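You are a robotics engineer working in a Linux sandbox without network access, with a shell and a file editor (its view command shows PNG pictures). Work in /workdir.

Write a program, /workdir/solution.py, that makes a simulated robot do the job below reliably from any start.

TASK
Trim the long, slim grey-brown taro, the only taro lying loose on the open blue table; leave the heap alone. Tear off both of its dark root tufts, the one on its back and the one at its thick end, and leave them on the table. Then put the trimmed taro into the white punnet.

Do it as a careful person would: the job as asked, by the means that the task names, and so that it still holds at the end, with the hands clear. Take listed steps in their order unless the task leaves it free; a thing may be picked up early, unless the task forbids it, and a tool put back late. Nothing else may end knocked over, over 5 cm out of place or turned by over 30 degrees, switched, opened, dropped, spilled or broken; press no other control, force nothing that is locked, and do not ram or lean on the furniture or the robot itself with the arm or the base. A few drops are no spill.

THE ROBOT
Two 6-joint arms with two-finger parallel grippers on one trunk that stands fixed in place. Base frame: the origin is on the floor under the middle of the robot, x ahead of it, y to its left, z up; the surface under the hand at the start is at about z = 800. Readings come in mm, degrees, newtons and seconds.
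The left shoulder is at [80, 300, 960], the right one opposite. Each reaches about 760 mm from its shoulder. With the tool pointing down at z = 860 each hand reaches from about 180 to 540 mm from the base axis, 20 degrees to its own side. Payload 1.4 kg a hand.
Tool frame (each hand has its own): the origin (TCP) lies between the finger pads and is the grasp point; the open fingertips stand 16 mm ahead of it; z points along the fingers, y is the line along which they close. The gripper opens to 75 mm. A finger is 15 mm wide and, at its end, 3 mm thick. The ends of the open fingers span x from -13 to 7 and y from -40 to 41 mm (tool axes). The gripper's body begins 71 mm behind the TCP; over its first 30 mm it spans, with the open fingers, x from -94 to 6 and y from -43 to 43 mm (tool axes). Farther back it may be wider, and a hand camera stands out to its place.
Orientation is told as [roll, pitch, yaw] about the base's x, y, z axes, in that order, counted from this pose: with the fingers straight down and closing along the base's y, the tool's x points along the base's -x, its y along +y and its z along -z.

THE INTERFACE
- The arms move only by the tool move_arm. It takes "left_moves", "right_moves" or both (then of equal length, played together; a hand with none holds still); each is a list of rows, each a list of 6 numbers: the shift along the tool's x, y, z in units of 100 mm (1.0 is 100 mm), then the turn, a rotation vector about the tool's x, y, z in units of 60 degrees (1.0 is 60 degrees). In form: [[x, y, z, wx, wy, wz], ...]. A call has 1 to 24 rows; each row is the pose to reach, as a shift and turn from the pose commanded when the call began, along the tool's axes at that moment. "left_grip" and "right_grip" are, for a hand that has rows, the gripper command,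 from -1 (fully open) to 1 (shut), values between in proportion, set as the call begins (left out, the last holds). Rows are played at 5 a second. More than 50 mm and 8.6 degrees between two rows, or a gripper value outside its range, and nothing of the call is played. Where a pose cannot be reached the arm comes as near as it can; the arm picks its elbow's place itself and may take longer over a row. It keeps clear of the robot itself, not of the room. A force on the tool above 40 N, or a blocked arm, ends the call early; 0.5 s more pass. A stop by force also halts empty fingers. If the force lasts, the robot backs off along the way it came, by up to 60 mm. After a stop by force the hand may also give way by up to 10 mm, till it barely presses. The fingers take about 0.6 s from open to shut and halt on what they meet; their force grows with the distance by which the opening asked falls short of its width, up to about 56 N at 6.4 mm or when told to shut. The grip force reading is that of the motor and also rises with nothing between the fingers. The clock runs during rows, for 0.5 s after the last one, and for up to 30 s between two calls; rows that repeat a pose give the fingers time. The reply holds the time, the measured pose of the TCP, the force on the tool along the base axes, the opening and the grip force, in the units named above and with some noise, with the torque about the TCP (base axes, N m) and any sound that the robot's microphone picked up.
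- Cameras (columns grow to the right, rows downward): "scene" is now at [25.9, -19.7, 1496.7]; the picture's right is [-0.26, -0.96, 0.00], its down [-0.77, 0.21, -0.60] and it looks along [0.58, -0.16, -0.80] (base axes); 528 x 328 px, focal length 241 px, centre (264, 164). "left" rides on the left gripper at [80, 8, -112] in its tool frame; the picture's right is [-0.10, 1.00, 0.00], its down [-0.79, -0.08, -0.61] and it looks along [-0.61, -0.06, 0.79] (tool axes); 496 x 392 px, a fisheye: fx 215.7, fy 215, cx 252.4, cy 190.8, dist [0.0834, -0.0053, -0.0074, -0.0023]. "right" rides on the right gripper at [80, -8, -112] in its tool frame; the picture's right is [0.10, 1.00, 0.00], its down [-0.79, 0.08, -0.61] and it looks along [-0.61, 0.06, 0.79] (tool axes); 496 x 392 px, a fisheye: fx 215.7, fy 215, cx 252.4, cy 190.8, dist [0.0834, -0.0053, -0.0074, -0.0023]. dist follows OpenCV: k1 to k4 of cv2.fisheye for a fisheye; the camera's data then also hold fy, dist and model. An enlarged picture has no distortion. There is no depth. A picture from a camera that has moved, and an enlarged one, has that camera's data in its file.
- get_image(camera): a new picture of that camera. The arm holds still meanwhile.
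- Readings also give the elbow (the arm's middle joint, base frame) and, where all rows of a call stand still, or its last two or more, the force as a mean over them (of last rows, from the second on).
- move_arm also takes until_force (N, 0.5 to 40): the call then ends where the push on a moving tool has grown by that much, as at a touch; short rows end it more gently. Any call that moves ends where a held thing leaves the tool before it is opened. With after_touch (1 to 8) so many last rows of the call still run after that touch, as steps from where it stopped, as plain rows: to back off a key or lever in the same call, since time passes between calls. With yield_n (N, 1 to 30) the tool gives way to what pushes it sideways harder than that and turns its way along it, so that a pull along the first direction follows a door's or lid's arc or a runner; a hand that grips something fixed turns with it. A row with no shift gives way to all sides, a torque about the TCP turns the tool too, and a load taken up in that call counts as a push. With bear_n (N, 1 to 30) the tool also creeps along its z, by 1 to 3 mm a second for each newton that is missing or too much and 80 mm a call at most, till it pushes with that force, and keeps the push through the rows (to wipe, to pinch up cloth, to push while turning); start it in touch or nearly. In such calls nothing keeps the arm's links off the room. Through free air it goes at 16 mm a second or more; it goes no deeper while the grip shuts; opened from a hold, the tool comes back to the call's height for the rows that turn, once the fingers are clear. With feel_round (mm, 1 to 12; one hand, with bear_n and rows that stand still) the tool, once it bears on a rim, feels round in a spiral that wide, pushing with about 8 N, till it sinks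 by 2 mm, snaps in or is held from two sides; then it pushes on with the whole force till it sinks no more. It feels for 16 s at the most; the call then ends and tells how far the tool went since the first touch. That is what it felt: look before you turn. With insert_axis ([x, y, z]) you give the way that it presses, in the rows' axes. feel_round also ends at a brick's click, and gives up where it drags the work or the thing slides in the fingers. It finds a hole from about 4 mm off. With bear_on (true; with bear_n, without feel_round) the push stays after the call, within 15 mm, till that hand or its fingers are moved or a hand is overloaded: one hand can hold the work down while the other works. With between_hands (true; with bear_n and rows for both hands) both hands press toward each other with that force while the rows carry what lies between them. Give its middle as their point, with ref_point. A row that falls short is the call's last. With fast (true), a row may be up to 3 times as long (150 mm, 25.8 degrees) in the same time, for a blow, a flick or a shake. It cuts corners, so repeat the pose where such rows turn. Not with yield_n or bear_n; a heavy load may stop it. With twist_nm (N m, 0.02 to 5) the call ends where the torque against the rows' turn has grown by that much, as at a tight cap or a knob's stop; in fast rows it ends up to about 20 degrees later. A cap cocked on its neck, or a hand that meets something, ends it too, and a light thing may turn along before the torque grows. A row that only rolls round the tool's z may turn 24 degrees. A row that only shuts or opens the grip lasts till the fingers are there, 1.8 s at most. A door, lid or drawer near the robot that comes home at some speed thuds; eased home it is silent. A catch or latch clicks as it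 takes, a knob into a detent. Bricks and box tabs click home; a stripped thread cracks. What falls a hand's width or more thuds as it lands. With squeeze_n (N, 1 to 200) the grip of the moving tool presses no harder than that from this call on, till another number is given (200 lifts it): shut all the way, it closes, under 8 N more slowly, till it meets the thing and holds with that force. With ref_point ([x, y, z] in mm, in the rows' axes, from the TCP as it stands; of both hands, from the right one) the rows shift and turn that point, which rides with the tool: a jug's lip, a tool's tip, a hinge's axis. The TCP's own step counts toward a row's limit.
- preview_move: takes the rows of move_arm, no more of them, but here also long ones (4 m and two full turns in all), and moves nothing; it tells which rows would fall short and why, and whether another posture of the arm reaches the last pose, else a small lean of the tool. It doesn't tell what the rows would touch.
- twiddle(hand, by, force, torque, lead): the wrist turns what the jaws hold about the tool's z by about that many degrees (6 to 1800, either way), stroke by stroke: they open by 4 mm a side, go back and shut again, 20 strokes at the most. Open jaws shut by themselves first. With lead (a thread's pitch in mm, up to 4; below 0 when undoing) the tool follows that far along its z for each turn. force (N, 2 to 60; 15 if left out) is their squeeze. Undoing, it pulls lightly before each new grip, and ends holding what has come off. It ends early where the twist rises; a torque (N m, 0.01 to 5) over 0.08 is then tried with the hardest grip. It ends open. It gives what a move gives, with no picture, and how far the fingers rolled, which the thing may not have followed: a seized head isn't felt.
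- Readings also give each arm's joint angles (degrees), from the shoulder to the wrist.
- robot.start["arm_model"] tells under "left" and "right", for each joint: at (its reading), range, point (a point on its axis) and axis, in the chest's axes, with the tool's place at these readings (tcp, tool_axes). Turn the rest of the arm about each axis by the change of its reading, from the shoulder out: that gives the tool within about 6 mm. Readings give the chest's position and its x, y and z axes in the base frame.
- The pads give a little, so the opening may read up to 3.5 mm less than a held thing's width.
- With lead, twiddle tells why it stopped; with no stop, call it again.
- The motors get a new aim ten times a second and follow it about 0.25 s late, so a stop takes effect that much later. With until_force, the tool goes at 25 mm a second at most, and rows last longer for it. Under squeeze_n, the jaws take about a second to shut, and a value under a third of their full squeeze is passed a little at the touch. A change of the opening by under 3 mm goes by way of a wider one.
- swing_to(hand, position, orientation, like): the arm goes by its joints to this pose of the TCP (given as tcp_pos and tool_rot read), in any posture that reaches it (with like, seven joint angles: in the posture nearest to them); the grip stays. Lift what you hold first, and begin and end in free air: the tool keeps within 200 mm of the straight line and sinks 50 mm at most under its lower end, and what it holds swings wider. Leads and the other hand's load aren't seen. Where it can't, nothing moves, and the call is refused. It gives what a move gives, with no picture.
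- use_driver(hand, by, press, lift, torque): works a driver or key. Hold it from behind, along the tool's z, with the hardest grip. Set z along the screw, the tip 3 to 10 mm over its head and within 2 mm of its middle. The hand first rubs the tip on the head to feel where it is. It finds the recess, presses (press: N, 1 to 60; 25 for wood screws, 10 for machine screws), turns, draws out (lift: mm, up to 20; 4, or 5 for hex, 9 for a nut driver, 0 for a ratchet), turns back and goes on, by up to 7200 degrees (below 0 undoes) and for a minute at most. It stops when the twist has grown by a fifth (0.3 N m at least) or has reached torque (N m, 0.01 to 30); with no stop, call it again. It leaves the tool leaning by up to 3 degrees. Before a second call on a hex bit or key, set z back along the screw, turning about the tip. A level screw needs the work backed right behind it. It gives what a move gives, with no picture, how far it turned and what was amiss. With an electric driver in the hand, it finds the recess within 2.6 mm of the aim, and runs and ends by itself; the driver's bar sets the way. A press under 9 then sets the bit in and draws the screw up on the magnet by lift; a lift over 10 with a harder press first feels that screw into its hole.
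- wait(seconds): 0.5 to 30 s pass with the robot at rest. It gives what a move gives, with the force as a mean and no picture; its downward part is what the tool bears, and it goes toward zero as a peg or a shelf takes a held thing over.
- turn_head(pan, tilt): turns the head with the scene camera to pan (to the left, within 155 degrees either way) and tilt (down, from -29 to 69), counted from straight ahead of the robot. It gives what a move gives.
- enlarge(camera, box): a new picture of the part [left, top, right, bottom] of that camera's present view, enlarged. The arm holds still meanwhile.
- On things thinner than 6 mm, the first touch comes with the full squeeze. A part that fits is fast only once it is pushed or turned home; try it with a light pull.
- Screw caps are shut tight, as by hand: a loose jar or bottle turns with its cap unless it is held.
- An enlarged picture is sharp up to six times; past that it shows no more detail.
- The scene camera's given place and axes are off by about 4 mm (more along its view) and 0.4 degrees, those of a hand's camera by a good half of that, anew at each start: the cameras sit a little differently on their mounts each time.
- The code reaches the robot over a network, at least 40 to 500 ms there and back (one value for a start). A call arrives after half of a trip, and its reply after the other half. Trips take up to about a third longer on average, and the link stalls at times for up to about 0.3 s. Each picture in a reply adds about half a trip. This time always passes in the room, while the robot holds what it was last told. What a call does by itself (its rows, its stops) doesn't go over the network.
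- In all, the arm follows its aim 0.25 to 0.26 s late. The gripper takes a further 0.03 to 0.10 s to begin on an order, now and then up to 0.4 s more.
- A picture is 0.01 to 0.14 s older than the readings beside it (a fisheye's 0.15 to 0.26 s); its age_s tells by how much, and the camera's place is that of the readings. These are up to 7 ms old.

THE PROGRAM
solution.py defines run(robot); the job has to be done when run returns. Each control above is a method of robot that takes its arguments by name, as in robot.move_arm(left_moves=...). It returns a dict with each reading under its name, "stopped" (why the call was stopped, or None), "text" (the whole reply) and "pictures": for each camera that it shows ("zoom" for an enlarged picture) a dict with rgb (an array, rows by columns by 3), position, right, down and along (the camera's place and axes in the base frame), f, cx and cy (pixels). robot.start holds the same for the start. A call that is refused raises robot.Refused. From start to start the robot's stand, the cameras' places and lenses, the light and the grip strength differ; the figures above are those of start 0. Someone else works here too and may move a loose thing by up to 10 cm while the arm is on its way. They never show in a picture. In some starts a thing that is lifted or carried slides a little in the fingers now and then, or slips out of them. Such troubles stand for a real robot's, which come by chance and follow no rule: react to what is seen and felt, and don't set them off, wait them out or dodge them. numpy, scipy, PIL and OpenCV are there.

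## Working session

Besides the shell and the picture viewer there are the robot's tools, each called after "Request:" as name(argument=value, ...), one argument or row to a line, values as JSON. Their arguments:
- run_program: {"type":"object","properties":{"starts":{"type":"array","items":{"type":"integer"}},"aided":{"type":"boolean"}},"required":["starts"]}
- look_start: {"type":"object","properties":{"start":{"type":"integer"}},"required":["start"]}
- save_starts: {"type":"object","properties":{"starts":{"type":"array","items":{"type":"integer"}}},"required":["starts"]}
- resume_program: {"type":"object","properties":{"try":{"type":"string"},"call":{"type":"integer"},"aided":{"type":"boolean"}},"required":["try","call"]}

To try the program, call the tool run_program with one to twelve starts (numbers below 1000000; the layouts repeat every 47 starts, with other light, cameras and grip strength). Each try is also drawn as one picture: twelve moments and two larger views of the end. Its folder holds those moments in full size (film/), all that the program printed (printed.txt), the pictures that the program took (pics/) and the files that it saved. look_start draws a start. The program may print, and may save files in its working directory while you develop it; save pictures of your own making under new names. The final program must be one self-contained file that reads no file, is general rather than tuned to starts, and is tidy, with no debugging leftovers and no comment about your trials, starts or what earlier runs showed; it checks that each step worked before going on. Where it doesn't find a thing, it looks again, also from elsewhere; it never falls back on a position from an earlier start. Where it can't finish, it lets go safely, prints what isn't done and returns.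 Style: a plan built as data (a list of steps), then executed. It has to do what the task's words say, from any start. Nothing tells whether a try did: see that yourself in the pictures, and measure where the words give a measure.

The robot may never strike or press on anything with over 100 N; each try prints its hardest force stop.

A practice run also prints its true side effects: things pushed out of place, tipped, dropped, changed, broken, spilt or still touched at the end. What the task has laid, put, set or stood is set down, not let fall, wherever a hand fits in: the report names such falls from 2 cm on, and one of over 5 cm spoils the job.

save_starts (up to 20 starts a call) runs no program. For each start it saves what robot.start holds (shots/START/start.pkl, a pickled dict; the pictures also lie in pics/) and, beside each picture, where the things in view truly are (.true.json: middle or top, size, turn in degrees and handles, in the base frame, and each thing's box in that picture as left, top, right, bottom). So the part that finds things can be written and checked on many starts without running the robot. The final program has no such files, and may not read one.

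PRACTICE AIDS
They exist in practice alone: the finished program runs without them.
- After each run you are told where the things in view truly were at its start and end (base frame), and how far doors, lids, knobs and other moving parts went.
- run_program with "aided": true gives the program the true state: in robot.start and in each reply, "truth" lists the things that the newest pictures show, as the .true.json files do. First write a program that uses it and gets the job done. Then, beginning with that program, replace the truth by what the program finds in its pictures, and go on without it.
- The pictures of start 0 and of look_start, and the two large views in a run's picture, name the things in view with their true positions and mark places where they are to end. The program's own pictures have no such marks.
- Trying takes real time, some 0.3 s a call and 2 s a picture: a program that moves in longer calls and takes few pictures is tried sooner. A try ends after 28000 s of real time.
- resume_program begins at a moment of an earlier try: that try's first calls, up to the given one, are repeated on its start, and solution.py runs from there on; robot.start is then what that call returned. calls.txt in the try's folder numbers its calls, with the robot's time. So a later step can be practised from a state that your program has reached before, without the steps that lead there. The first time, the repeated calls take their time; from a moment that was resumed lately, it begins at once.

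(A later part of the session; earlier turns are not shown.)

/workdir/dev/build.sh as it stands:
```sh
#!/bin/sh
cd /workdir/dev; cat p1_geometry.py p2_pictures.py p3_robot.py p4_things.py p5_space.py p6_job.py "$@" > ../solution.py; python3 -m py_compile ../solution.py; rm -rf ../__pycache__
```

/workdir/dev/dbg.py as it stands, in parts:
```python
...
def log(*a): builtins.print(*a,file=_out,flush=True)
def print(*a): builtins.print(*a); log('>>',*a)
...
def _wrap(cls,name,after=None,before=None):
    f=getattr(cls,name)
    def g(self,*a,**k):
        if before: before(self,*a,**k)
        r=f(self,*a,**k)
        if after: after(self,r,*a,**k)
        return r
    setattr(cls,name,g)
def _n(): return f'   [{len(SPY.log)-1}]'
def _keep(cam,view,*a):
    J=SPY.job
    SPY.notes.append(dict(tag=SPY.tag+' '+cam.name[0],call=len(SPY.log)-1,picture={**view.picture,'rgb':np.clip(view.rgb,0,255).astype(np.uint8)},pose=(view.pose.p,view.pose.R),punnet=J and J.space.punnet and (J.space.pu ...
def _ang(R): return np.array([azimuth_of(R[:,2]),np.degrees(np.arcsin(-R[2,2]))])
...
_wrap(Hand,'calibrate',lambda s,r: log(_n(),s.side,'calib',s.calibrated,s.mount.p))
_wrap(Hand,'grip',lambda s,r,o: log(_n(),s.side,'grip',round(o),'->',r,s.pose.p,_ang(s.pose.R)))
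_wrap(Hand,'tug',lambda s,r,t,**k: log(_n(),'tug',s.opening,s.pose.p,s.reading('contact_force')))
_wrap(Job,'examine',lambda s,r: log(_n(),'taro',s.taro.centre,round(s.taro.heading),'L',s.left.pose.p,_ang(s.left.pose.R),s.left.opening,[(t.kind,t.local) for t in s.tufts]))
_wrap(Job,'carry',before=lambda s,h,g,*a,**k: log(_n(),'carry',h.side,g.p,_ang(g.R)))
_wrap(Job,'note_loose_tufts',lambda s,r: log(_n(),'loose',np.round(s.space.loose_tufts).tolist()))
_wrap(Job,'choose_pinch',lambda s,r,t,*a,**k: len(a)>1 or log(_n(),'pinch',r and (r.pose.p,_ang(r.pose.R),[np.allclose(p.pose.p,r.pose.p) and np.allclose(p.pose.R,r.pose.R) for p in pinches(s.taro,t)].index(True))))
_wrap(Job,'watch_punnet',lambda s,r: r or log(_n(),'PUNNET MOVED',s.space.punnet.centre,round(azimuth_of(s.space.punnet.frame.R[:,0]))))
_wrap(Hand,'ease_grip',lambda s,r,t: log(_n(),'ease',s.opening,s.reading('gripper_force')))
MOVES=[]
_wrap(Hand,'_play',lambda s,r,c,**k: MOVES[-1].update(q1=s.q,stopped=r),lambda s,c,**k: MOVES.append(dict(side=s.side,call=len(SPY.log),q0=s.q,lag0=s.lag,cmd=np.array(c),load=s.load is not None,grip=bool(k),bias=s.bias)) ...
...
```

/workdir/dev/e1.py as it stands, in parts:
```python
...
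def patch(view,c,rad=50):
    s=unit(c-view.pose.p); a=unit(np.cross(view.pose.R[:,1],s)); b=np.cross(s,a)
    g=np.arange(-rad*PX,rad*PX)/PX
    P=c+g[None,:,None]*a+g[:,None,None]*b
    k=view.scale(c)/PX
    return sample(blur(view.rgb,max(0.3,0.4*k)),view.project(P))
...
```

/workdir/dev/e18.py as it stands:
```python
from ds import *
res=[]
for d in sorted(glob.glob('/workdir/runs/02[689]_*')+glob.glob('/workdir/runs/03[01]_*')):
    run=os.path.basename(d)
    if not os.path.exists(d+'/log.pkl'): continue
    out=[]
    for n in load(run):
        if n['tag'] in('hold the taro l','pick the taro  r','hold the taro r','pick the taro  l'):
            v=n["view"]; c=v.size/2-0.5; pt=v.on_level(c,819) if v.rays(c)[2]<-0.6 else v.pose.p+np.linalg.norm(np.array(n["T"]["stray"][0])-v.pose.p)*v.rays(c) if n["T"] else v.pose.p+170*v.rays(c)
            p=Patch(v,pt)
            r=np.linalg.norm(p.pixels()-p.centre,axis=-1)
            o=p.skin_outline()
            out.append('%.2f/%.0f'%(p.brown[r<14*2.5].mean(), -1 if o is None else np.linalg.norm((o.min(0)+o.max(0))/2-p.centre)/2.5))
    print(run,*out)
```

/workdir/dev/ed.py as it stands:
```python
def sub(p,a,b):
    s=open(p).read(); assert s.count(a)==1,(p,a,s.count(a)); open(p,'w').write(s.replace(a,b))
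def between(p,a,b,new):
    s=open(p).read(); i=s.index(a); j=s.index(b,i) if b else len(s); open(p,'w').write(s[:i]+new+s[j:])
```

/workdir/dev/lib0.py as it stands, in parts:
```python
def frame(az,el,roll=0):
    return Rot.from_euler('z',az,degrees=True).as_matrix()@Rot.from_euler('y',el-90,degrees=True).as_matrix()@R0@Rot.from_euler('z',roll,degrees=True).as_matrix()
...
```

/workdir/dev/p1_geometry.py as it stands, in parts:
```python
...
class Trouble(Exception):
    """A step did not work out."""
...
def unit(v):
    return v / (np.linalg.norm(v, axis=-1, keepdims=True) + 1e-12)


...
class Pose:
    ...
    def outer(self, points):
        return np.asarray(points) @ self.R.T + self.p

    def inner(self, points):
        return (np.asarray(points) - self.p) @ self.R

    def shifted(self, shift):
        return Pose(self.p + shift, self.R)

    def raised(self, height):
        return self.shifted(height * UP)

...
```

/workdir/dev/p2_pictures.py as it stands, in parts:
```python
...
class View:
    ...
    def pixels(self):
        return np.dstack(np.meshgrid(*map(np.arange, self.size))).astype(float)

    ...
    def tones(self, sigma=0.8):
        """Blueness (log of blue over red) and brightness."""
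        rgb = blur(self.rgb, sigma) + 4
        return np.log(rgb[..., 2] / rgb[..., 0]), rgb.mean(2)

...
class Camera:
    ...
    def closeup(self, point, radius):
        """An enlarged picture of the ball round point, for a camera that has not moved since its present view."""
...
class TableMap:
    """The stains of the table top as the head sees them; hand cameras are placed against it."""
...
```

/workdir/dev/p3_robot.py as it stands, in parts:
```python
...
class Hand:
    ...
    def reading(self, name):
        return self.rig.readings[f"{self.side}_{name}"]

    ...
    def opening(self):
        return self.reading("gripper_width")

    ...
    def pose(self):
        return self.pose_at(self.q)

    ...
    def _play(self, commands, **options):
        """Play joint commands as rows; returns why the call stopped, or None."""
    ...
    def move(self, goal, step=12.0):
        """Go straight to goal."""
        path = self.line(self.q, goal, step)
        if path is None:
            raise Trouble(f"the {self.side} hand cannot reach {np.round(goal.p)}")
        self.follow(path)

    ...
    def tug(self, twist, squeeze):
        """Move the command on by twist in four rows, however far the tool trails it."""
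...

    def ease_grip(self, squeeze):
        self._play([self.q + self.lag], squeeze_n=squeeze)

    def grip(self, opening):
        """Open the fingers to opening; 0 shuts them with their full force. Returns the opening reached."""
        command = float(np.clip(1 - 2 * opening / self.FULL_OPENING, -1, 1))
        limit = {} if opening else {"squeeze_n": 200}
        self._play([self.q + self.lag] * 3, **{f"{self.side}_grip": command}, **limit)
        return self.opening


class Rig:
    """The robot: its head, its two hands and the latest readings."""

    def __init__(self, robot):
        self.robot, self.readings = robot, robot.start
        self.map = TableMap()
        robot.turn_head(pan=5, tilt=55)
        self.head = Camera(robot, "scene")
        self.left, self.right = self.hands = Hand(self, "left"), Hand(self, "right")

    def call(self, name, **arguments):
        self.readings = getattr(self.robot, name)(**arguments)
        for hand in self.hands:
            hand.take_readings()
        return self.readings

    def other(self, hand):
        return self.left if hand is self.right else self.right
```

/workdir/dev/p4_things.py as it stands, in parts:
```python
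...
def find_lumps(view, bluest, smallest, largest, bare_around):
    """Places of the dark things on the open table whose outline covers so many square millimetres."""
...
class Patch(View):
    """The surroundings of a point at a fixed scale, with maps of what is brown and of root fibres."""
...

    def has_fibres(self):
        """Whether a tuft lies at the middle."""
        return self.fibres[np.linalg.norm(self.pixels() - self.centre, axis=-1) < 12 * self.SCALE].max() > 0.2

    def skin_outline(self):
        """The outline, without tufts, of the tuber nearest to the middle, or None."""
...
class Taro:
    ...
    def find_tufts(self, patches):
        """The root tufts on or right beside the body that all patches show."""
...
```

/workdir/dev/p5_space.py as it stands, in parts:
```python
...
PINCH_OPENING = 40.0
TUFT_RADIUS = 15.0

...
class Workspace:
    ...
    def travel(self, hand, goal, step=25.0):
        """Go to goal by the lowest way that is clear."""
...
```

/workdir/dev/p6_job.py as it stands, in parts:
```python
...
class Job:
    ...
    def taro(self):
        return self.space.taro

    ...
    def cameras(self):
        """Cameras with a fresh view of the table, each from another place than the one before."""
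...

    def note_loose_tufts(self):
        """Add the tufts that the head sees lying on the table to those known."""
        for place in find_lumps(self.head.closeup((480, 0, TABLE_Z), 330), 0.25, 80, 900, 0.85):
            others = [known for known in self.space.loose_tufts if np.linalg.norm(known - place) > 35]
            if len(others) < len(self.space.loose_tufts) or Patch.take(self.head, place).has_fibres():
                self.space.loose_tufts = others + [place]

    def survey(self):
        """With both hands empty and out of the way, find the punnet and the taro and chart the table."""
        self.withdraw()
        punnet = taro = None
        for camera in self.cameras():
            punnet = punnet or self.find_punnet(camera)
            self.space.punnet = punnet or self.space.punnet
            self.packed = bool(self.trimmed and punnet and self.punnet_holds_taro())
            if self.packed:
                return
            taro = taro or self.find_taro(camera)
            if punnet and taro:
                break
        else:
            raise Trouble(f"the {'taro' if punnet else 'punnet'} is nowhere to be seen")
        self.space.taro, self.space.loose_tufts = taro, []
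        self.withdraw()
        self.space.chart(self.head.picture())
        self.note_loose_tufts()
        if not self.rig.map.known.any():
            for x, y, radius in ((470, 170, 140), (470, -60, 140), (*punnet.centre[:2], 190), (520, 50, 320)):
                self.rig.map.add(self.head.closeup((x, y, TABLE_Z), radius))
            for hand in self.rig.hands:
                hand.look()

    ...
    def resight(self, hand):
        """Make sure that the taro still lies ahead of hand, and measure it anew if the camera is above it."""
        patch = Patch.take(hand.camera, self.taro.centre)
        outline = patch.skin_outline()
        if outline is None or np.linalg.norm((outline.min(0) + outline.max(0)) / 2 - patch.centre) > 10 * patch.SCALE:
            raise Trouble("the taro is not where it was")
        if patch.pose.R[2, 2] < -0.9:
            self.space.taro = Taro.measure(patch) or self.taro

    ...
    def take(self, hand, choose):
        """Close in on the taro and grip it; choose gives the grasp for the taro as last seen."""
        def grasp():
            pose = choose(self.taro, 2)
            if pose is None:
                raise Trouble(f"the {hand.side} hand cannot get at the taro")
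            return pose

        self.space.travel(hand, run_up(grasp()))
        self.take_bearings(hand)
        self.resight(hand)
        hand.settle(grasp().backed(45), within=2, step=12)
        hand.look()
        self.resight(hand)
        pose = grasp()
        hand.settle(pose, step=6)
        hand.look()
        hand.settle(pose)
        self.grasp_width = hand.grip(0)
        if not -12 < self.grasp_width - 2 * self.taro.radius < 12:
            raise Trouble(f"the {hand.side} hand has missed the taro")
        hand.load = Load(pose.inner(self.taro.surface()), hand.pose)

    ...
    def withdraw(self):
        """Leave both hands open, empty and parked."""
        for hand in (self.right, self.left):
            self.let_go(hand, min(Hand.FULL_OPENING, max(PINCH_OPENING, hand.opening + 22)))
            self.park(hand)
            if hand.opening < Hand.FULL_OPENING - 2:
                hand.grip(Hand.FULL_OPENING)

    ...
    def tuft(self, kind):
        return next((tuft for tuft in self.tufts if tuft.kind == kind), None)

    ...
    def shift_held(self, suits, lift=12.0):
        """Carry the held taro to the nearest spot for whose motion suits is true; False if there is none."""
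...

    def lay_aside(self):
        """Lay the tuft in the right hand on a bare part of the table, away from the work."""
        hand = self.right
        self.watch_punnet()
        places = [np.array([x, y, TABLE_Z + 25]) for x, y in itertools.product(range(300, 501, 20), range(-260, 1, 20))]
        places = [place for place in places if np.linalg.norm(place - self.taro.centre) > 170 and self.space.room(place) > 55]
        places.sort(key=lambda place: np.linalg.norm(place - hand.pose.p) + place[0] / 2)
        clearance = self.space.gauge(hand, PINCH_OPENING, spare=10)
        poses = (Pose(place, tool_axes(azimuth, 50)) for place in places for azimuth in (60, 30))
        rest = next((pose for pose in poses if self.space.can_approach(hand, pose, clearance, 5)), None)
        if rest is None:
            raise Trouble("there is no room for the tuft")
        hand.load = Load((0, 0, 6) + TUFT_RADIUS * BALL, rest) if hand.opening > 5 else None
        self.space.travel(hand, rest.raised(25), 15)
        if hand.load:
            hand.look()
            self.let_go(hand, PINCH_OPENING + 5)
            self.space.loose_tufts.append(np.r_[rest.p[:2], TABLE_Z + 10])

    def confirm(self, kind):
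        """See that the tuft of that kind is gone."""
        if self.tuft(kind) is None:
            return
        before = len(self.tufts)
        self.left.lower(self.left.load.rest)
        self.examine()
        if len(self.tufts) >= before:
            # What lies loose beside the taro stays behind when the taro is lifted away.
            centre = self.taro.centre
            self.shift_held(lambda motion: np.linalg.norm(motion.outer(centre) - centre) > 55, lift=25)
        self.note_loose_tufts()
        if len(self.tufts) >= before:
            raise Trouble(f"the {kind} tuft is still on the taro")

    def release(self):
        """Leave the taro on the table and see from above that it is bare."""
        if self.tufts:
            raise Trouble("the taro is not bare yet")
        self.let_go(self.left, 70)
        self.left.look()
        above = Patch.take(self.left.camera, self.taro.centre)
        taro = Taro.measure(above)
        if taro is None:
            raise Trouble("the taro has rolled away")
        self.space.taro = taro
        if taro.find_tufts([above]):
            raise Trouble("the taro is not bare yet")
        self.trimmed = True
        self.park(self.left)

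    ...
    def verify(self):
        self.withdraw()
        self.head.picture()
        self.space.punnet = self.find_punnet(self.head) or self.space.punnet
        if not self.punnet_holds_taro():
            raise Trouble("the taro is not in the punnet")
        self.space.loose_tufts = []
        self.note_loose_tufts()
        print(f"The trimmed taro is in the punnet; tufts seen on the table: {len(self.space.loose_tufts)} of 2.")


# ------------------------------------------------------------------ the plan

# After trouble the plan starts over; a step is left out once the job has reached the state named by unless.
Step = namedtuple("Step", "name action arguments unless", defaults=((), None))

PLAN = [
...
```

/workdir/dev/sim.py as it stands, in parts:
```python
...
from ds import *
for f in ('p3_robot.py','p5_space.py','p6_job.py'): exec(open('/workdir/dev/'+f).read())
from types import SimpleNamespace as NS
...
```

```bash
cd /workdir/dev; sed -i "s/out.append(.*/out.append('%.2f'%((p.tones()[0]>0.2)[r<14*2.5].mean()))/" e18.py; python3 e18.py | tail -22; sed -i 's/SPY.notes.append(dict(tag/SPY.notes.append(dict(args=a,tag/' dbg.py; cat ed.py x_trouble.py x_c1.py
```

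```text
026_start122 0.00 0.00 0.00 0.00 0.00 0.00 0.00 0.00
026_start123 0.00 0.00 0.00 0.00 0.00 0.00 0.01 0.00
026_start124 0.00 0.00 0.00 0.02 0.00
026_start125 0.00 0.00 0.00 0.01 0.00
026_start126 0.00 0.00 0.00 0.01 0.00
026_start157 0.00 0.00 0.00 0.05 0.00
028_start119 0.00 0.00 0.00 0.00 0.00
028_start122 0.00 0.00 0.00 0.00 0.00
028_start123 0.00 0.00 0.00 0.00 0.00
029_start116 0.00 0.00 0.00 0.00 0.00
029_start117 1.00 0.00 0.00 0.00 0.00 0.00 0.00 0.00 0.00
029_start118 0.00 0.00 0.00 0.00 0.00 0.00 0.00 0.00 0.00 0.00 0.00 0.00
029_start119 0.00 0.00 0.00 0.00 0.00 0.00 0.00 0.00 0.00
029_start120 0.00 0.00 0.00 0.00 0.00
029_start121 0.00 0.00 0.00 0.00 0.00 0.00 0.00 0.00 0.00 0.00 0.00 0.00 0.00 0.00 0.00 0.00
030_start116
030_start117 1.00 0.00 0.00 0.00 0.00 0.00
030_start120
030_start121
031_start116 0.06 0.01 0.03 0.05 0.09 0.05 0.06 0.04 0.00 0.00 0.00 0.00 0.00
031_start120 0.02 0.00 0.00 0.00 0.00 0.00 0.00 0.00 0.00 0.00 0.00 0.00 0.00 0.00 0.00 0.00 0.00 0.00
031_start121 0.00 0.00 0.00 0.00 0.00 0.00 0.00 0.00 0.00
def sub(p,a,b):
    s=open(p).read(); assert s.count(a)==1,(p,a,s.count(a)); open(p,'w').write(s.replace(a,b))
def between(p,a,b,new):
    s=open(p).read(); i=s.index(a); j=s.index(b,i) if b else len(s); open(p,'w').write(s[:i]+new+s[j:])

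# ---- made-up troubles, by layout and light (development only)
def _once(cls,name,when,act,after=False):
    f=getattr(cls,name); done=[]
    def g(self,*a,**k):
        go=lambda: (not done and when(self,*a,**k)) and (done.append(1),log('!!',name),act(self,*a,**k))
        if not after: go()
        r=f(self,*a,**k)
        if after: go()
        return r
    setattr(cls,name,g)
def _fool_taro(shift,ang=0):
    def act(job,*a,**k):
        t=job.taro; job.space.taro=Taro(level_pose(t.centre+(*shift,0),t.heading+ang),t.length,t.radius)
    return act
def _fool_punnet(shift,ang=0):
    def act(job,*a,**k):
        p=job.space.punnet; job.space.punnet=Punnet(p.frame.shifted((*shift,0))@level_pose((0,0,0),ang),p.halves)
    return act
def _drop(hand):
    hand.grip(70); hand.move(hand.pose.backed(0).raised(0)) if hand.pose.p[2]>870 else hand.move(hand.pose.backed(50),12); hand.grip(0)
def _put(job,x,y,heading):
    """Really move the taro, then forget everything about it."""
    goal=level_pose((x,y,job.taro.centre[2]),heading); motion=goal@job.taro.frame.inverse()
    grasps=list(carrying_grasps(job.taro,(55,45,70,38,32),(0,180),(0,-10,10,20,-20,30,-30)))
    for hand in job.rig.hands:
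        for g in job.space.approachable(hand,grasps,3):
            if any(True for _ in job.space.approachable(hand,[motion@g],1)):
                at=job.taro.centre; job.take(hand,lambda t,m:g.shifted(t.centre-at)); job.carry(hand,motion@g); job.withdraw(); job.space.taro=None
                raise Trouble('(put)')
    log('CANNOT PUT')
T=lambda *a,**k: True
_run2=run
def run(robot):
    t=next(t for t in robot.start['truth'] if 'stray' in t['name'])['centre']
    key=[(557,126),(507,76),(507,126),(457,76),(507,176),(457,126)].index((round(t[0]),round(t[1])))
    log('CASE',key); CASES[key](); _run2(robot)
def put(x,y,h): _once(Job,'fetch',T,lambda job,*a:_put(job,x,y,h))
def drop_left(): _once(Workspace,'travel',lambda s,h,*a:h.side=='left' and h.load,lambda s,h,*a:_drop(h))
def drop_right(n):
    c=[0]
    def when(h):
        c[0]+=bool(h.side=='right' and h.load and h.opening>28); return c[0]==n
    _once(Hand,'look',when,_drop)
def drop_tuft(): _once(Job,'lay_aside',T,lambda j:(j.right.grip(45),j.right.grip(0)))
CASES=[lambda:put(635,150,-85),
 lambda:(_once(Job,'take',T,_fool_taro((60,60))),_once(Job,'pack',T,_fool_punnet((-40,50),15))),
 lambda:(drop_left(),drop_right(1)),
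 lambda:put(470,-10,-60),
 lambda:put(470,270,-120),
 lambda:(put(400,100,90),drop_tuft(),drop_right(2))]
```

```bash
cd /workdir/dev; cp -r /workdir/dev /tmp/dev_bak2; python3 - <<'E'
from ed import *
between('p3_robot.py','    def grip(self, opening):','class Rig:','''    def grip(self, opening):
        """Open or close the fingers to opening."""
        command = float(np.clip(1 - 2 * opening / self.FULL_OPENING, -1, 1))
        self._play([self.q + self.lag] * 3, **{f"{self.side}_grip": command})

    def shut(self, squeeze=200):
        """Shut the fingers with at most that force in newtons; returns the opening at which they halt."""
        self._play([self.q + self.lag] * 3, **{f"{self.side}_grip": 1.0}, squeeze_n=squeeze)
        return self.opening


''')
between('p3_robot.py','    def ease_grip','    def grip(','')
sub('p3_robot.py','''        self.map = TableMap()
''','''        self.map = TableMap()
        self.pops = 0  # a tuft pops as it tears off
''')
sub('p3_robot.py','''(**arguments)
        for hand''','''(**arguments)
        self.pops += str(self.readings.get("heard")).count("pop")
        for hand''')
sub('p4_things.py','''    def has_fibres(self):
        """Whether a tuft lies at the middle."""
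        return self.fibres[np.linalg.norm(self.pixels() - self.centre, axis=-1) < 12 * self.SCALE].max() > 0.2
''','''    def middle(self, radius):
        return np.linalg.norm(self.pixels() - self.centre, axis=-1) < radius * self.SCALE

    def has_fibres(self):
        """Whether a tuft lies at the middle."""
        return self.fibres[self.middle(12)].max() > 0.2

    def shows_table(self, radius):
        """Whether the blue table shows within radius of the middle."""
        return (self.tones()[0][self.middle(radius)] > 0.2).mean() > 0.2
''')
sub('p6_job.py','''        outline = patch.skin_outline()
        if outline is None or np.linalg.norm((outline.min(0) + outline.max(0)) / 2 - patch.centre) > 10 * patch.SCALE:
''','''        if patch.shows_table(0.7 * self.taro.radius):
''')
sub('p6_job.py','self.grasp_width = hand.grip(0)','self.grasp_width = hand.shut()')
between('p6_job.py','''        hand.grip(0)
        attached''','    def lay_aside','''        self.pull_off(pinch)
        hand.move(pinch.pose.shifted(14 * pinch.pull - 35 * unit(pinch.pose.R[:, 2] * (1, 1, 0))), 10)
        self.lay_aside()

    def pull_off(self, pinch):
        """Pull and twist, squeezing harder while the tuft holds. Squeezed hard, a loose tuft shoots out."""
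        hand, pops = self.right, self.rig.pops
        hand.shut(GENTLE_SQUEEZE)
        attached = self.left.pose.inner(hand.pose.p)
        for stage in range(8):
            if self.rig.pops > pops or np.linalg.norm(self.left.pose.inner(hand.pose.p) - attached) > 16:
                break
            twist = np.r_[12 * pinch.pull, np.radians(8 * (stage < 4)) * pinch.pose.R[:, 2]]
            hand.tug(twist, squeeze=15 + 5 * stage)
        else:
            raise Trouble("the tuft does not come off")
        hand.shut(GENTLE_SQUEEZE)
        hand.move(pinch.pose.shifted(14 * pinch.pull), 5)

''')
sub('p5_space.py','TUFT_RADIUS = 15.0','GENTLE_SQUEEZE = 6.0\nTUFT_RADIUS = 15.0')
sub('p6_job.py','''            centre = self.taro.centre
            self.shift_held(lambda motion: np.linalg.norm(motion.outer(centre) - centre) > 55, lift=25)
''','''            seen = self.taro.frame.outer([tuft.local for tuft in self.tufts])
            self.shift_held(lambda motion: np.linalg.norm(seen - motion.outer(self.taro.centre), axis=1).min() > 85, 25)
''')
sub('p6_job.py','''        if taro.find_tufts([above]):
            raise Trouble("the taro is not bare yet")
''','''        beside = [taro.frame.outer(tuft.local) for tuft in taro.find_tufts([above])]
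        if beside and self.rig.pops < 2:
            raise Trouble("the taro is not bare yet")
        self.space.loose_tufts += beside
''')
between('p6_job.py','    def note_loose_tufts','    def survey','''    def note_loose_tufts(self, camera):
        """Add the tufts that camera sees lying on the table to those known."""
        view = camera.closeup((480, 0, TABLE_Z), 330) if camera is self.head else camera.view
        for place in find_lumps(view, 0.25, 80, 900, 0.85):
            others = [known for known in self.space.loose_tufts if np.linalg.norm(known - place) > 35]
            if len(others) < len(self.space.loose_tufts) or Patch.take(camera, place).has_fibres():
                self.space.loose_tufts = others + [place]

''')
s=open('p6_job.py').read().replace('self.note_loose_tufts()','self.note_loose_tufts(self.head)'); open('p6_job.py','w').write(s)
between('p6_job.py','''        self.space.loose_tufts = []
        self.note_loose''','\n\n# ---','''        self.space.loose_tufts = []
        for camera in self.cameras():
            self.note_loose_tufts(camera)
            if len(self.space.loose_tufts) >= 2:
                break
        self.withdraw()
        if len(self.space.loose_tufts) < 2:
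            print(f"Not seen on the table: {2 - len(self.space.loose_tufts)} of the two tufts.")
        print("The trimmed taro is in the punnet.")
''')
sub('dbg.py',"_wrap(Hand,'ease_grip',lambda s,r,t: log(_n(),'ease',s.opening,s.reading('gripper_force')))\n","_wrap(Hand,'shut',lambda s,r,*a: log(_n(),s.side,'shut',a,'->',r,s.reading('gripper_force'),s.pose.p,_ang(s.pose.R)))\n")
sub('dbg.py',"'->',r,s.pose.p,_ang(s.pose.R)))\n_wrap(Hand,'tug'","'->',s.opening,s.pose.p,_ang(s.pose.R)))\n_wrap(Hand,'tug'")
sub('dbg.py',"'note_loose_tufts',lambda s,r:","'note_loose_tufts',lambda s,r,c:")
s=open('x_trouble.py').read().replace('hand.grip(0)','hand.shut()').replace('right.grip(0)','right.shut()'); open('x_trouble.py','w').write(s)
E
grep -n "grip(0)" p*_[a-z]*.py; sed -n '/def tug/,/def grip/p' p3_robot.py
```

```text
    def tug(self, twist, squeeze):
        """Move the command on by twist in four rows, however far the tool trails it."""
        q = self.q + self.lag
        pose, commands = self.pose_at(q), []
        for _ in range(4):
            pose = pose.nudged(twist / 4)
            q = self.joints_for(pose, q)
            if q is None:
                raise Trouble(f"the {self.side} hand cannot pull any farther")
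            commands.append(q)
        return self._play(commands, squeeze_n=squeeze)

    def grip(self, opening):
```

```bash
cd /workdir/dev; python3 - <<'E'
from ed import *
between('p6_job.py','''        self.pull_off(pinch)
''','    def lay_aside','''        self.pull_off(pinch)
        clear = pinch.pose.shifted(16 * pinch.pull)
        hand.move(clear, 5)
        hand.move(clear.shifted(-35 * unit(clear.R[:, 2] * (1, 1, 0))), 10)
        self.lay_aside()

    def pull_off(self, pinch):
        """Pull and twist, squeezing hard only while the tuft holds: a loose one would shoot out of the fingers."""
        hand, pops = self.right, self.rig.pops
        hand.shut(GENTLE_SQUEEZE)
        attached = self.left.pose.inner(hand.pose.p)
        for stage in range(8):
            free = self.rig.pops > pops or np.linalg.norm(self.left.pose.inner(hand.pose.p) - attached) > 16
            twist = np.r_[12 * pinch.pull, np.radians(8 * (stage < 4)) * pinch.pose.R[:, 2]]
            if free or hand.tug(twist, squeeze=15 + 5 * stage):
                hand.shut(GENTLE_SQUEEZE)
                return
        raise Trouble("the tuft does not come off")

''')
sub('p6_job.py','self.space.travel(hand, rest.raised(25), 15)','self.space.travel(hand, rest.raised(18), 15)')
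sub('p3_robot.py','''however far the tool trails it."""''','''however far the tool trails it; tells why it stopped early."""''')
E
./build.sh dbg.py; cd ..
```

```text
(no output)
```

Request:
run_program(
  starts=[200,201,202,203,204,205,206,207,208,209,210,211],
  aided=true,
)

```text
start 200: the program ran to its end; ended at 146 s after 132 calls; force stops 0; side effects: none; picture: runs/037_start200/film.png
truly, at the start (base frame, mm): slim grey stray taro middle [507.0, 126.0, 817.0], turned -90.0 degrees; punnet middle [635.0, -80.0, 827.0], turned -90.0 degrees; right work glove middle [470.0, -396.0, 804.0], turned -94.0 degrees; top root tuft middle [508.0, 124.0, 845.0], turned -90.0 degrees; side root tuft middle [519.0, 91.0, 823.0], turned -90.0 degrees; left work glove middle [654.0, -395.0, 804.0], turned -87.0 degrees; mud cake middle [573.0, 513.0, 804.0], turned -80.0 degrees; mud cake middle [467.0, 644.0, 805.0], turned -105.0 degrees; scrubbing brush middle [797.0, 341.0, 842.0], turned -15.0 degrees; hand brush middle [820.0, -360.0, 839.0], turned -86.0 degrees
truly, at the end (base frame, mm): slim grey stray taro middle [647.0, -76.0, 821.0], turned -170.0 degrees; punnet middle [635.0, -80.0, 827.0], turned -90.0 degrees; right work glove middle [470.0, -396.0, 804.0], turned -94.0 degrees; top root tuft middle [393.0, -118.0, 807.0], turned -102.0 degrees; left work glove middle [654.0, -395.0, 804.0], turned -87.0 degrees; mud cake middle [573.0, 513.0, 804.0], turned -80.0 degrees; side root tuft middle [466.0, -22.0, 807.0], turned 162.0 degrees; scrubbing brush middle [797.0, 341.0, 842.0], turned -15.0 degrees; hand brush middle [820.0, -360.0, 839.0], turned -86.0 degrees
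truly, parts that move: kitchen scale tare button slides from 0 (shut) to 2 (open) mm: -0 at the start, -0 to -0 on the way, -0 at the end
The trimmed taro is in the punnet.

start 201: the program ran to its end; ended at 167 s after 138 calls; force stops 0; side effects: none; picture: runs/037_start201/film.png
truly, at the start (base frame, mm): slim grey stray taro middle [457.0, 76.0, 817.0], turned -90.0 degrees; punnet middle [585.0, -130.0, 827.0], turned -90.0 degrees; right work glove middle [420.0, -446.0, 804.0], turned -94.0 degrees; mud cake middle [523.0, 463.0, 804.0], turned -80.0 degrees; top root tuft middle [458.0, 74.0, 845.0], turned -90.0 degrees; left work glove middle [604.0, -445.0, 804.0], turned -87.0 degrees; side root tuft middle [469.0, 41.0, 823.0], turned -90.0 degrees; mud cake middle [417.0, 594.0, 805.0], turned -105.0 degrees; scrubbing brush middle [747.0, 291.0, 842.0], turned -15.0 degrees; hand brush middle [770.0, -410.0, 839.0], turned -86.0 degrees
truly, at the end (base frame, mm): slim grey stray taro middle [599.0, -129.0, 821.0], turned -172.0 degrees; punnet middle [585.0, -130.0, 827.0], turned -90.0 degrees; right work glove middle [420.0, -446.0, 804.0], turned -94.0 degrees; top root tuft middle [340.0, -107.0, 807.0], turned -116.0 degrees; mud cake middle [523.0, 463.0, 804.0], turned -80.0 degrees; left work glove middle [604.0, -445.0, 804.0], turned -87.0 degrees; side root tuft middle [408.0, -17.0, 807.0], turned -143.0 degrees; mud cake middle [417.0, 594.0, 805.0], turned -105.0 degrees; scrubbing brush middle [747.0, 291.0, 842.0], turned -15.0 degrees; hand brush middle [770.0, -410.0, 839.0], turned -86.0 degrees
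truly, parts that move: kitchen scale tare button slides from 0 (shut) to 2 (open) mm: -0 at the start, -0 to -0 on the way, -0 at the end
The trimmed taro is in the punnet.

start 202: the program ran to its end; ended at 142 s after 127 calls; force stops 0; side effects: none; picture: runs/037_start202/film.png
truly, at the start (base frame, mm): slim grey stray taro middle [507.0, 176.0, 817.0], turned -90.0 degrees; punnet middle [635.0, -30.0, 827.0], turned -90.0 degrees; right work glove middle [470.0, -346.0, 804.0], turned -94.0 degrees; top root tuft middle [508.0, 174.0, 845.0], turned -90.0 degrees; side root tuft middle [519.0, 141.0, 823.0], turned -90.0 degrees; left work glove middle [654.0, -345.0, 804.0], turned -87.0 degrees; mud cake middle [573.0, 563.0, 804.0], turned -80.0 degrees; scrubbing brush middle [797.0, 391.0, 842.0], turned -15.0 degrees; mud cake middle [467.0, 694.0, 805.0], turned -105.0 degrees; hand brush middle [820.0, -310.0, 839.0], turned -86.0 degrees
truly, at the end (base frame, mm): slim grey stray taro middle [646.0, -26.0, 821.0], turned -162.0 degrees; punnet middle [635.0, -30.0, 827.0], turned -90.0 degrees; right work glove middle [470.0, -346.0, 804.0], turned -94.0 degrees; top root tuft middle [400.0, -64.0, 807.0], turned -99.0 degrees; left work glove middle [654.0, -345.0, 804.0], turned -87.0 degrees; side root tuft middle [435.0, 15.0, 807.0], turned -143.0 degrees; mud cake middle [573.0, 563.0, 804.0], turned -80.0 degrees; scrubbing brush middle [797.0, 391.0, 842.0], turned -15.0 degrees; mud cake middle [467.0, 694.0, 805.0], turned -105.0 degrees; hand brush middle [820.0, -310.0, 839.0], turned -86.0 degrees
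truly, parts that move: kitchen scale tare button slides from 0 (shut) to 2 (open) mm: -0 at the start, -0 to -0 on the way, -0 at the end
The trimmed taro is in the punnet.

start 203: the program ran to its end; ended at 155 s after 135 calls; force stops 0; side effects: none; picture: runs/037_start203/film.png
truly, at the start (base frame, mm): slim grey stray taro middle [457.0, 126.0, 817.0], turned -90.0 degrees; punnet middle [585.0, -80.0, 827.0], turned -90.0 degrees; right work glove middle [420.0, -396.0, 804.0], turned -94.0 degrees; top root tuft middle [458.0, 124.0, 845.0], turned -90.0 degrees; side root tuft middle [469.0, 91.0, 823.0], turned -90.0 degrees; left work glove middle [604.0, -395.0, 804.0], turned -87.0 degrees; mud cake middle [523.0, 513.0, 804.0], turned -80.0 degrees; scrubbing brush middle [747.0, 341.0, 842.0], turned -15.0 degrees; mud cake middle [417.0, 644.0, 805.0], turned -105.0 degrees; hand brush middle [770.0, -360.0, 839.0], turned -86.0 degrees
truly, at the end (base frame, mm): slim grey stray taro middle [596.0, -78.0, 821.0], turned -168.0 degrees; punnet middle [585.0, -80.0, 827.0], turned -90.0 degrees; right work glove middle [420.0, -396.0, 804.0], turned -94.0 degrees; left work glove middle [604.0, -395.0, 804.0], turned -87.0 degrees; top root tuft middle [350.0, -72.0, 807.0], turned -102.0 degrees; mud cake middle [523.0, 513.0, 804.0], turned -80.0 degrees; side root tuft middle [440.0, -53.0, 806.0], turned 86.0 degrees; scrubbing brush middle [747.0, 341.0, 842.0], turned -15.0 degrees; mud cake middle [417.0, 644.0, 805.0], turned -105.0 degrees; hand brush middle [770.0, -360.0, 839.0], turned -86.0 degrees
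truly, parts that move: kitchen scale tare button slides from 0 (shut) to 2 (open) mm: -0 at the start, -0 to -0 on the way, -0 at the end
The trimmed taro is in the punnet.

start 204: the program ran to its end; ended at 165 s after 138 calls; force stops 1, the hardest at 40 N; side effects: none; picture: runs/037_start204/film.png
truly, at the start (base frame, mm): slim grey stray taro middle [557.0, 126.0, 817.0], turned -90.0 degrees; punnet middle [685.0, -80.0, 827.0], turned -90.0 degrees; right work glove middle [520.0, -396.0, 804.0], turned -94.0 degrees; top root tuft middle [558.0, 124.0, 845.0], turned -90.0 degrees; side root tuft middle [569.0, 91.0, 823.0], turned -90.0 degrees; mud cake middle [623.0, 513.0, 804.0], turned -80.0 degrees; left work glove middle [704.0, -395.0, 804.0], turned -87.0 degrees; mud cake middle [517.0, 644.0, 805.0], turned -105.0 degrees; scrubbing brush middle [847.0, 341.0, 842.0], turned -15.0 degrees
truly, at the end (base frame, mm): slim grey stray taro middle [696.0, -77.0, 821.0], turned -165.0 degrees; punnet middle [682.0, -79.0, 827.0], turned -89.0 degrees; right work glove middle [520.0, -396.0, 804.0], turned -94.0 degrees; side root tuft middle [498.0, -171.0, 807.0], turned -173.0 degrees; top root tuft middle [458.0, -99.0, 807.0], turned -118.0 degrees; mud cake middle [623.0, 513.0, 804.0], turned -80.0 degrees; left work glove middle [704.0, -395.0, 804.0], turned -87.0 degrees; mud cake middle [517.0, 644.0, 805.0], turned -105.0 degrees; scrubbing brush middle [847.0, 341.0, 842.0], turned -15.0 degrees
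truly, parts that move: kitchen scale tare button slides from 0 (shut) to 2 (open) mm: -0 at the start, -0 to -0 on the way, -0 at the end
The trimmed taro is in the punnet.

start 205: the program ran to its end; ended at 161 s after 137 calls; force stops 0; side effects: none; picture: runs/037_start205/film.png
truly, at the start (base frame, mm): slim grey stray taro middle [507.0, 76.0, 817.0], turned -90.0 degrees; punnet middle [635.0, -130.0, 827.0], turned -90.0 degrees; right work glove middle [470.0, -446.0, 804.0], turned -94.0 degrees; top root tuft middle [508.0, 74.0, 845.0], turned -90.0 degrees; mud cake middle [573.0, 463.0, 804.0], turned -80.0 degrees; side root tuft middle [519.0, 41.0, 823.0], turned -90.0 degrees; left work glove middle [654.0, -445.0, 804.0], turned -87.0 degrees; mud cake middle [467.0, 594.0, 805.0], turned -105.0 degrees; scrubbing brush middle [797.0, 291.0, 842.0], turned -15.0 degrees
truly, at the end (base frame, mm): slim grey stray taro middle [650.0, -133.0, 821.0], turned -173.0 degrees; punnet middle [635.0, -130.0, 827.0], turned -90.0 degrees; right work glove middle [470.0, -446.0, 804.0], turned -94.0 degrees; top root tuft middle [408.0, -110.0, 807.0], turned -107.0 degrees; side root tuft middle [489.0, -78.0, 806.0], turned 131.0 degrees; mud cake middle [573.0, 463.0, 804.0], turned -80.0 degrees; left work glove middle [654.0, -445.0, 804.0], turned -87.0 degrees; mud cake middle [467.0, 594.0, 805.0], turned -105.0 degrees; scrubbing brush middle [797.0, 291.0, 842.0], turned -15.0 degrees
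truly, parts that move: kitchen scale tare button slides from 0 (shut) to 2 (open) mm: -0 at the start, -0 to -0 on the way, -0 at the end
The trimmed taro is in the punnet.

start 206: the program ran to its end; ended at 142 s after 131 calls; force stops 0; side effects: none; picture: runs/037_start206/film.png
truly, at the start (base frame, mm): slim grey stray taro middle [507.0, 126.0, 817.0], turned -90.0 degrees; punnet middle [635.0, -80.0, 827.0], turned -90.0 degrees; right work glove middle [470.0, -396.0, 804.0], turned -94.0 degrees; top root tuft middle [508.0, 124.0, 845.0], turned -90.0 degrees; side root tuft middle [519.0, 91.0, 823.0], turned -90.0 degrees; left work glove middle [654.0, -395.0, 804.0], turned -87.0 degrees; mud cake middle [573.0, 513.0, 804.0], turned -80.0 degrees; mud cake middle [467.0, 644.0, 805.0], turned -105.0 degrees; scrubbing brush middle [797.0, 341.0, 842.0], turned -15.0 degrees; hand brush middle [820.0, -360.0, 839.0], turned -86.0 degrees
truly, at the end (base frame, mm): slim grey stray taro middle [650.0, -76.0, 821.0], turned -164.0 degrees; punnet middle [635.0, -80.0, 827.0], turned -90.0 degrees; right work glove middle [470.0, -396.0, 804.0], turned -94.0 degrees; top root tuft middle [400.0, -68.0, 807.0], turned -76.0 degrees; left work glove middle [654.0, -395.0, 804.0], turned -87.0 degrees; mud cake middle [573.0, 513.0, 804.0], turned -80.0 degrees; side root tuft middle [506.0, -35.0, 806.0], turned 114.0 degrees; mud cake middle [467.0, 644.0, 805.0], turned -105.0 degrees; scrubbing brush middle [797.0, 341.0, 842.0], turned -15.0 degrees; hand brush middle [820.0, -360.0, 839.0], turned -86.0 degrees
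truly, parts that move: kitchen scale tare button slides from 0 (shut) to 2 (open) mm: -0 at the start, -0 to -0 on the way, -0 at the end
The trimmed taro is in the punnet.

start 207: the program ran to its end; ended at 140 s after 131 calls; force stops 0; side effects: none; picture: runs/037_start207/film.png
truly, at the start (base frame, mm): slim grey stray taro middle [457.0, 76.0, 817.0], turned -90.0 degrees; punnet middle [585.0, -130.0, 827.0], turned -90.0 degrees; right work glove middle [420.0, -446.0, 804.0], turned -94.0 degrees; mud cake middle [523.0, 463.0, 804.0], turned -80.0 degrees; top root tuft middle [458.0, 74.0, 845.0], turned -90.0 degrees; left work glove middle [604.0, -445.0, 804.0], turned -87.0 degrees; side root tuft middle [469.0, 41.0, 823.0], turned -90.0 degrees; mud cake middle [417.0, 594.0, 805.0], turned -105.0 degrees; scrubbing brush middle [747.0, 291.0, 842.0], turned -15.0 degrees; hand brush middle [770.0, -410.0, 839.0], turned -86.0 degrees; muddy taro middle [804.0, 480.0, 818.0], turned -50.0 degrees
truly, at the end (base frame, mm): slim grey stray taro middle [602.0, -129.0, 821.0], turned -169.0 degrees; punnet middle [585.0, -130.0, 827.0], turned -90.0 degrees; right work glove middle [420.0, -446.0, 804.0], turned -94.0 degrees; top root tuft middle [353.0, -104.0, 807.0], turned -107.0 degrees; left work glove middle [604.0, -445.0, 804.0], turned -87.0 degrees; side root tuft middle [416.0, -20.0, 807.0], turned -145.0 degrees; mud cake middle [417.0, 594.0, 805.0], turned -105.0 degrees; scrubbing brush middle [747.0, 291.0, 842.0], turned -15.0 degrees; hand brush middle [770.0, -410.0, 839.0], turned -86.0 degrees
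truly, parts that move: kitchen scale tare button slides from 0 (shut) to 2 (open) mm: -0 at the start, -0 to -0 on the way, -0 at the end
The trimmed taro is in the punnet.

start 208: the program ran to its end; ended at 157 s after 144 calls; force stops 0; side effects: none; picture: runs/037_start208/film.png
truly, at the start (base frame, mm): slim grey stray taro middle [507.0, 176.0, 817.0], turned -90.0 degrees; punnet middle [635.0, -30.0, 827.0], turned -90.0 degrees; right work glove middle [470.0, -346.0, 804.0], turned -94.0 degrees; top root tuft middle [508.0, 174.0, 845.0], turned -90.0 degrees; side root tuft middle [519.0, 141.0, 823.0], turned -90.0 degrees; left work glove middle [654.0, -345.0, 804.0], turned -87.0 degrees; mud cake middle [573.0, 563.0, 804.0], turned -80.0 degrees; scrubbing brush middle [797.0, 391.0, 842.0], turned -15.0 degrees; mud cake middle [467.0, 694.0, 805.0], turned -105.0 degrees; hand brush middle [820.0, -310.0, 839.0], turned -86.0 degrees
truly, at the end (base frame, mm): slim grey stray taro middle [652.0, -26.0, 821.0], turned -159.0 degrees; punnet middle [635.0, -30.0, 827.0], turned -90.0 degrees; right work glove middle [470.0, -346.0, 804.0], turned -94.0 degrees; top root tuft middle [415.0, -64.0, 807.0], turned -101.0 degrees; left work glove middle [654.0, -345.0, 804.0], turned -87.0 degrees; side root tuft middle [524.0, -37.0, 806.0], turned 101.0 degrees; mud cake middle [573.0, 563.0, 804.0], turned -80.0 degrees; mud cake middle [467.0, 694.0, 805.0], turned -105.0 degrees; scrubbing brush middle [797.0, 391.0, 842.0], turned -15.0 degrees; hand brush middle [820.0, -310.0, 839.0], turned -86.0 degrees
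truly, parts that move: kitchen scale tare button slides from 0 (shut) to 2 (open) mm: -0 at the start, -0 to -0 on the way, -0 at the end
The trimmed taro is in the punnet.

start 209: the program ran to its end; ended at 175 s after 143 calls; force stops 0; side effects: none; picture: runs/037_start209/film.png
truly, at the start (base frame, mm): slim grey stray taro middle [457.0, 126.0, 817.0], turned -90.0 degrees; punnet middle [585.0, -80.0, 827.0], turned -90.0 degrees; right work glove middle [420.0, -396.0, 804.0], turned -94.0 degrees; top root tuft middle [458.0, 124.0, 845.0], turned -90.0 degrees; side root tuft middle [469.0, 91.0, 823.0], turned -90.0 degrees; left work glove middle [604.0, -395.0, 804.0], turned -87.0 degrees; mud cake middle [523.0, 513.0, 804.0], turned -80.0 degrees; scrubbing brush middle [747.0, 341.0, 842.0], turned -15.0 degrees; mud cake middle [417.0, 644.0, 805.0], turned -105.0 degrees; hand brush middle [770.0, -360.0, 839.0], turned -86.0 degrees
truly, at the end (base frame, mm): slim grey stray taro middle [598.0, -78.0, 821.0], turned -162.0 degrees; punnet middle [585.0, -80.0, 827.0], turned -90.0 degrees; right work glove middle [420.0, -396.0, 804.0], turned -94.0 degrees; left work glove middle [604.0, -395.0, 804.0], turned -87.0 degrees; top root tuft middle [353.0, -63.0, 807.0], turned -104.0 degrees; mud cake middle [523.0, 513.0, 804.0], turned -80.0 degrees; side root tuft middle [468.0, -45.0, 806.0], turned 100.0 degrees; scrubbing brush middle [747.0, 341.0, 842.0], turned -15.0 degrees; mud cake middle [417.0, 644.0, 805.0], turned -105.0 degrees; hand brush middle [770.0, -360.0, 839.0], turned -86.0 degrees
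truly, parts that move: kitchen scale tare button slides from 0 (shut) to 2 (open) mm: -0 at the start, -0 to -0 on the way, -0 at the end
The trimmed taro is in the punnet.

start 210: the program ran to its end; ended at 243 s after 178 calls; force stops 0; side effects: none; picture: runs/037_start210/film.png
truly, at the start (base frame, mm): slim grey stray taro middle [557.0, 126.0, 817.0], turned -90.0 degrees; punnet middle [685.0, -80.0, 827.0], turned -90.0 degrees; right work glove middle [520.0, -396.0, 804.0], turned -94.0 degrees; top root tuft middle [558.0, 124.0, 845.0], turned -90.0 degrees; side root tuft middle [569.0, 91.0, 823.0], turned -90.0 degrees; mud cake middle [623.0, 513.0, 804.0], turned -80.0 degrees; left work glove middle [704.0, -395.0, 804.0], turned -87.0 degrees; mud cake middle [517.0, 644.0, 805.0], turned -105.0 degrees
truly, at the end (base frame, mm): slim grey stray taro middle [703.0, -78.0, 821.0], turned -167.0 degrees; punnet middle [686.0, -80.0, 827.0], turned -90.0 degrees; top root tuft middle [399.0, -192.0, 807.0], turned -61.0 degrees; right work glove middle [520.0, -396.0, 804.0], turned -94.0 degrees; side root tuft middle [483.0, -93.0, 806.0], turned 133.0 degrees; mud cake middle [623.0, 513.0, 804.0], turned -80.0 degrees; left work glove middle [704.0, -395.0, 804.0], turned -87.0 degrees; mud cake middle [517.0, 644.0, 805.0], turned -105.0 degrees
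truly, parts that move: kitchen scale tare button slides from 0 (shut) to 2 (open) mm: -0 at the start, -0 to -0 on the way, -0 at the end
Could not tear off the back tuft: the right hand was stopped: stopped in row 11 (right hand): the held thing left the tool; the commanded pose is now the measured one.
Not seen on the table: 1 of the two tufts.
The trimmed taro is in the punnet.

start 211: the program ran to its end; ended at 158 s after 139 calls; force stops 0; side effects: none; picture: runs/037_start211/film.png
truly, at the start (base frame, mm): slim grey stray taro middle [507.0, 76.0, 817.0], turned -90.0 degrees; punnet middle [635.0, -130.0, 827.0], turned -90.0 degrees; right work glove middle [470.0, -446.0, 804.0], turned -94.0 degrees; mud cake middle [573.0, 463.0, 804.0], turned -80.0 degrees; top root tuft middle [508.0, 74.0, 845.0], turned -90.0 degrees; side root tuft middle [519.0, 41.0, 823.0], turned -90.0 degrees; left work glove middle [654.0, -445.0, 804.0], turned -87.0 degrees; mud cake middle [467.0, 594.0, 805.0], turned -105.0 degrees; scrubbing brush middle [797.0, 291.0, 842.0], turned -15.0 degrees
truly, at the end (base frame, mm): slim grey stray taro middle [656.0, -128.0, 821.0], turned -175.0 degrees; punnet middle [636.0, -130.0, 827.0], turned -90.0 degrees; top root tuft middle [416.0, -140.0, 807.0], turned -101.0 degrees; right work glove middle [470.0, -446.0, 804.0], turned -94.0 degrees; mud cake middle [573.0, 463.0, 804.0], turned -80.0 degrees; side root tuft middle [458.0, -41.0, 807.0], turned -128.0 degrees; mud cake middle [467.0, 594.0, 805.0], turned -105.0 degrees; left work glove middle [654.0, -445.0, 804.0], turned -87.0 degrees; scrubbing brush middle [797.0, 291.0, 842.0], turned -15.0 degrees
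truly, parts that move: kitchen scale tare button slides from 0 (shut) to 2 (open) mm: -0 at the start, -0 to -0 on the way, -0 at the end
The trimmed taro is in the punnet.
```

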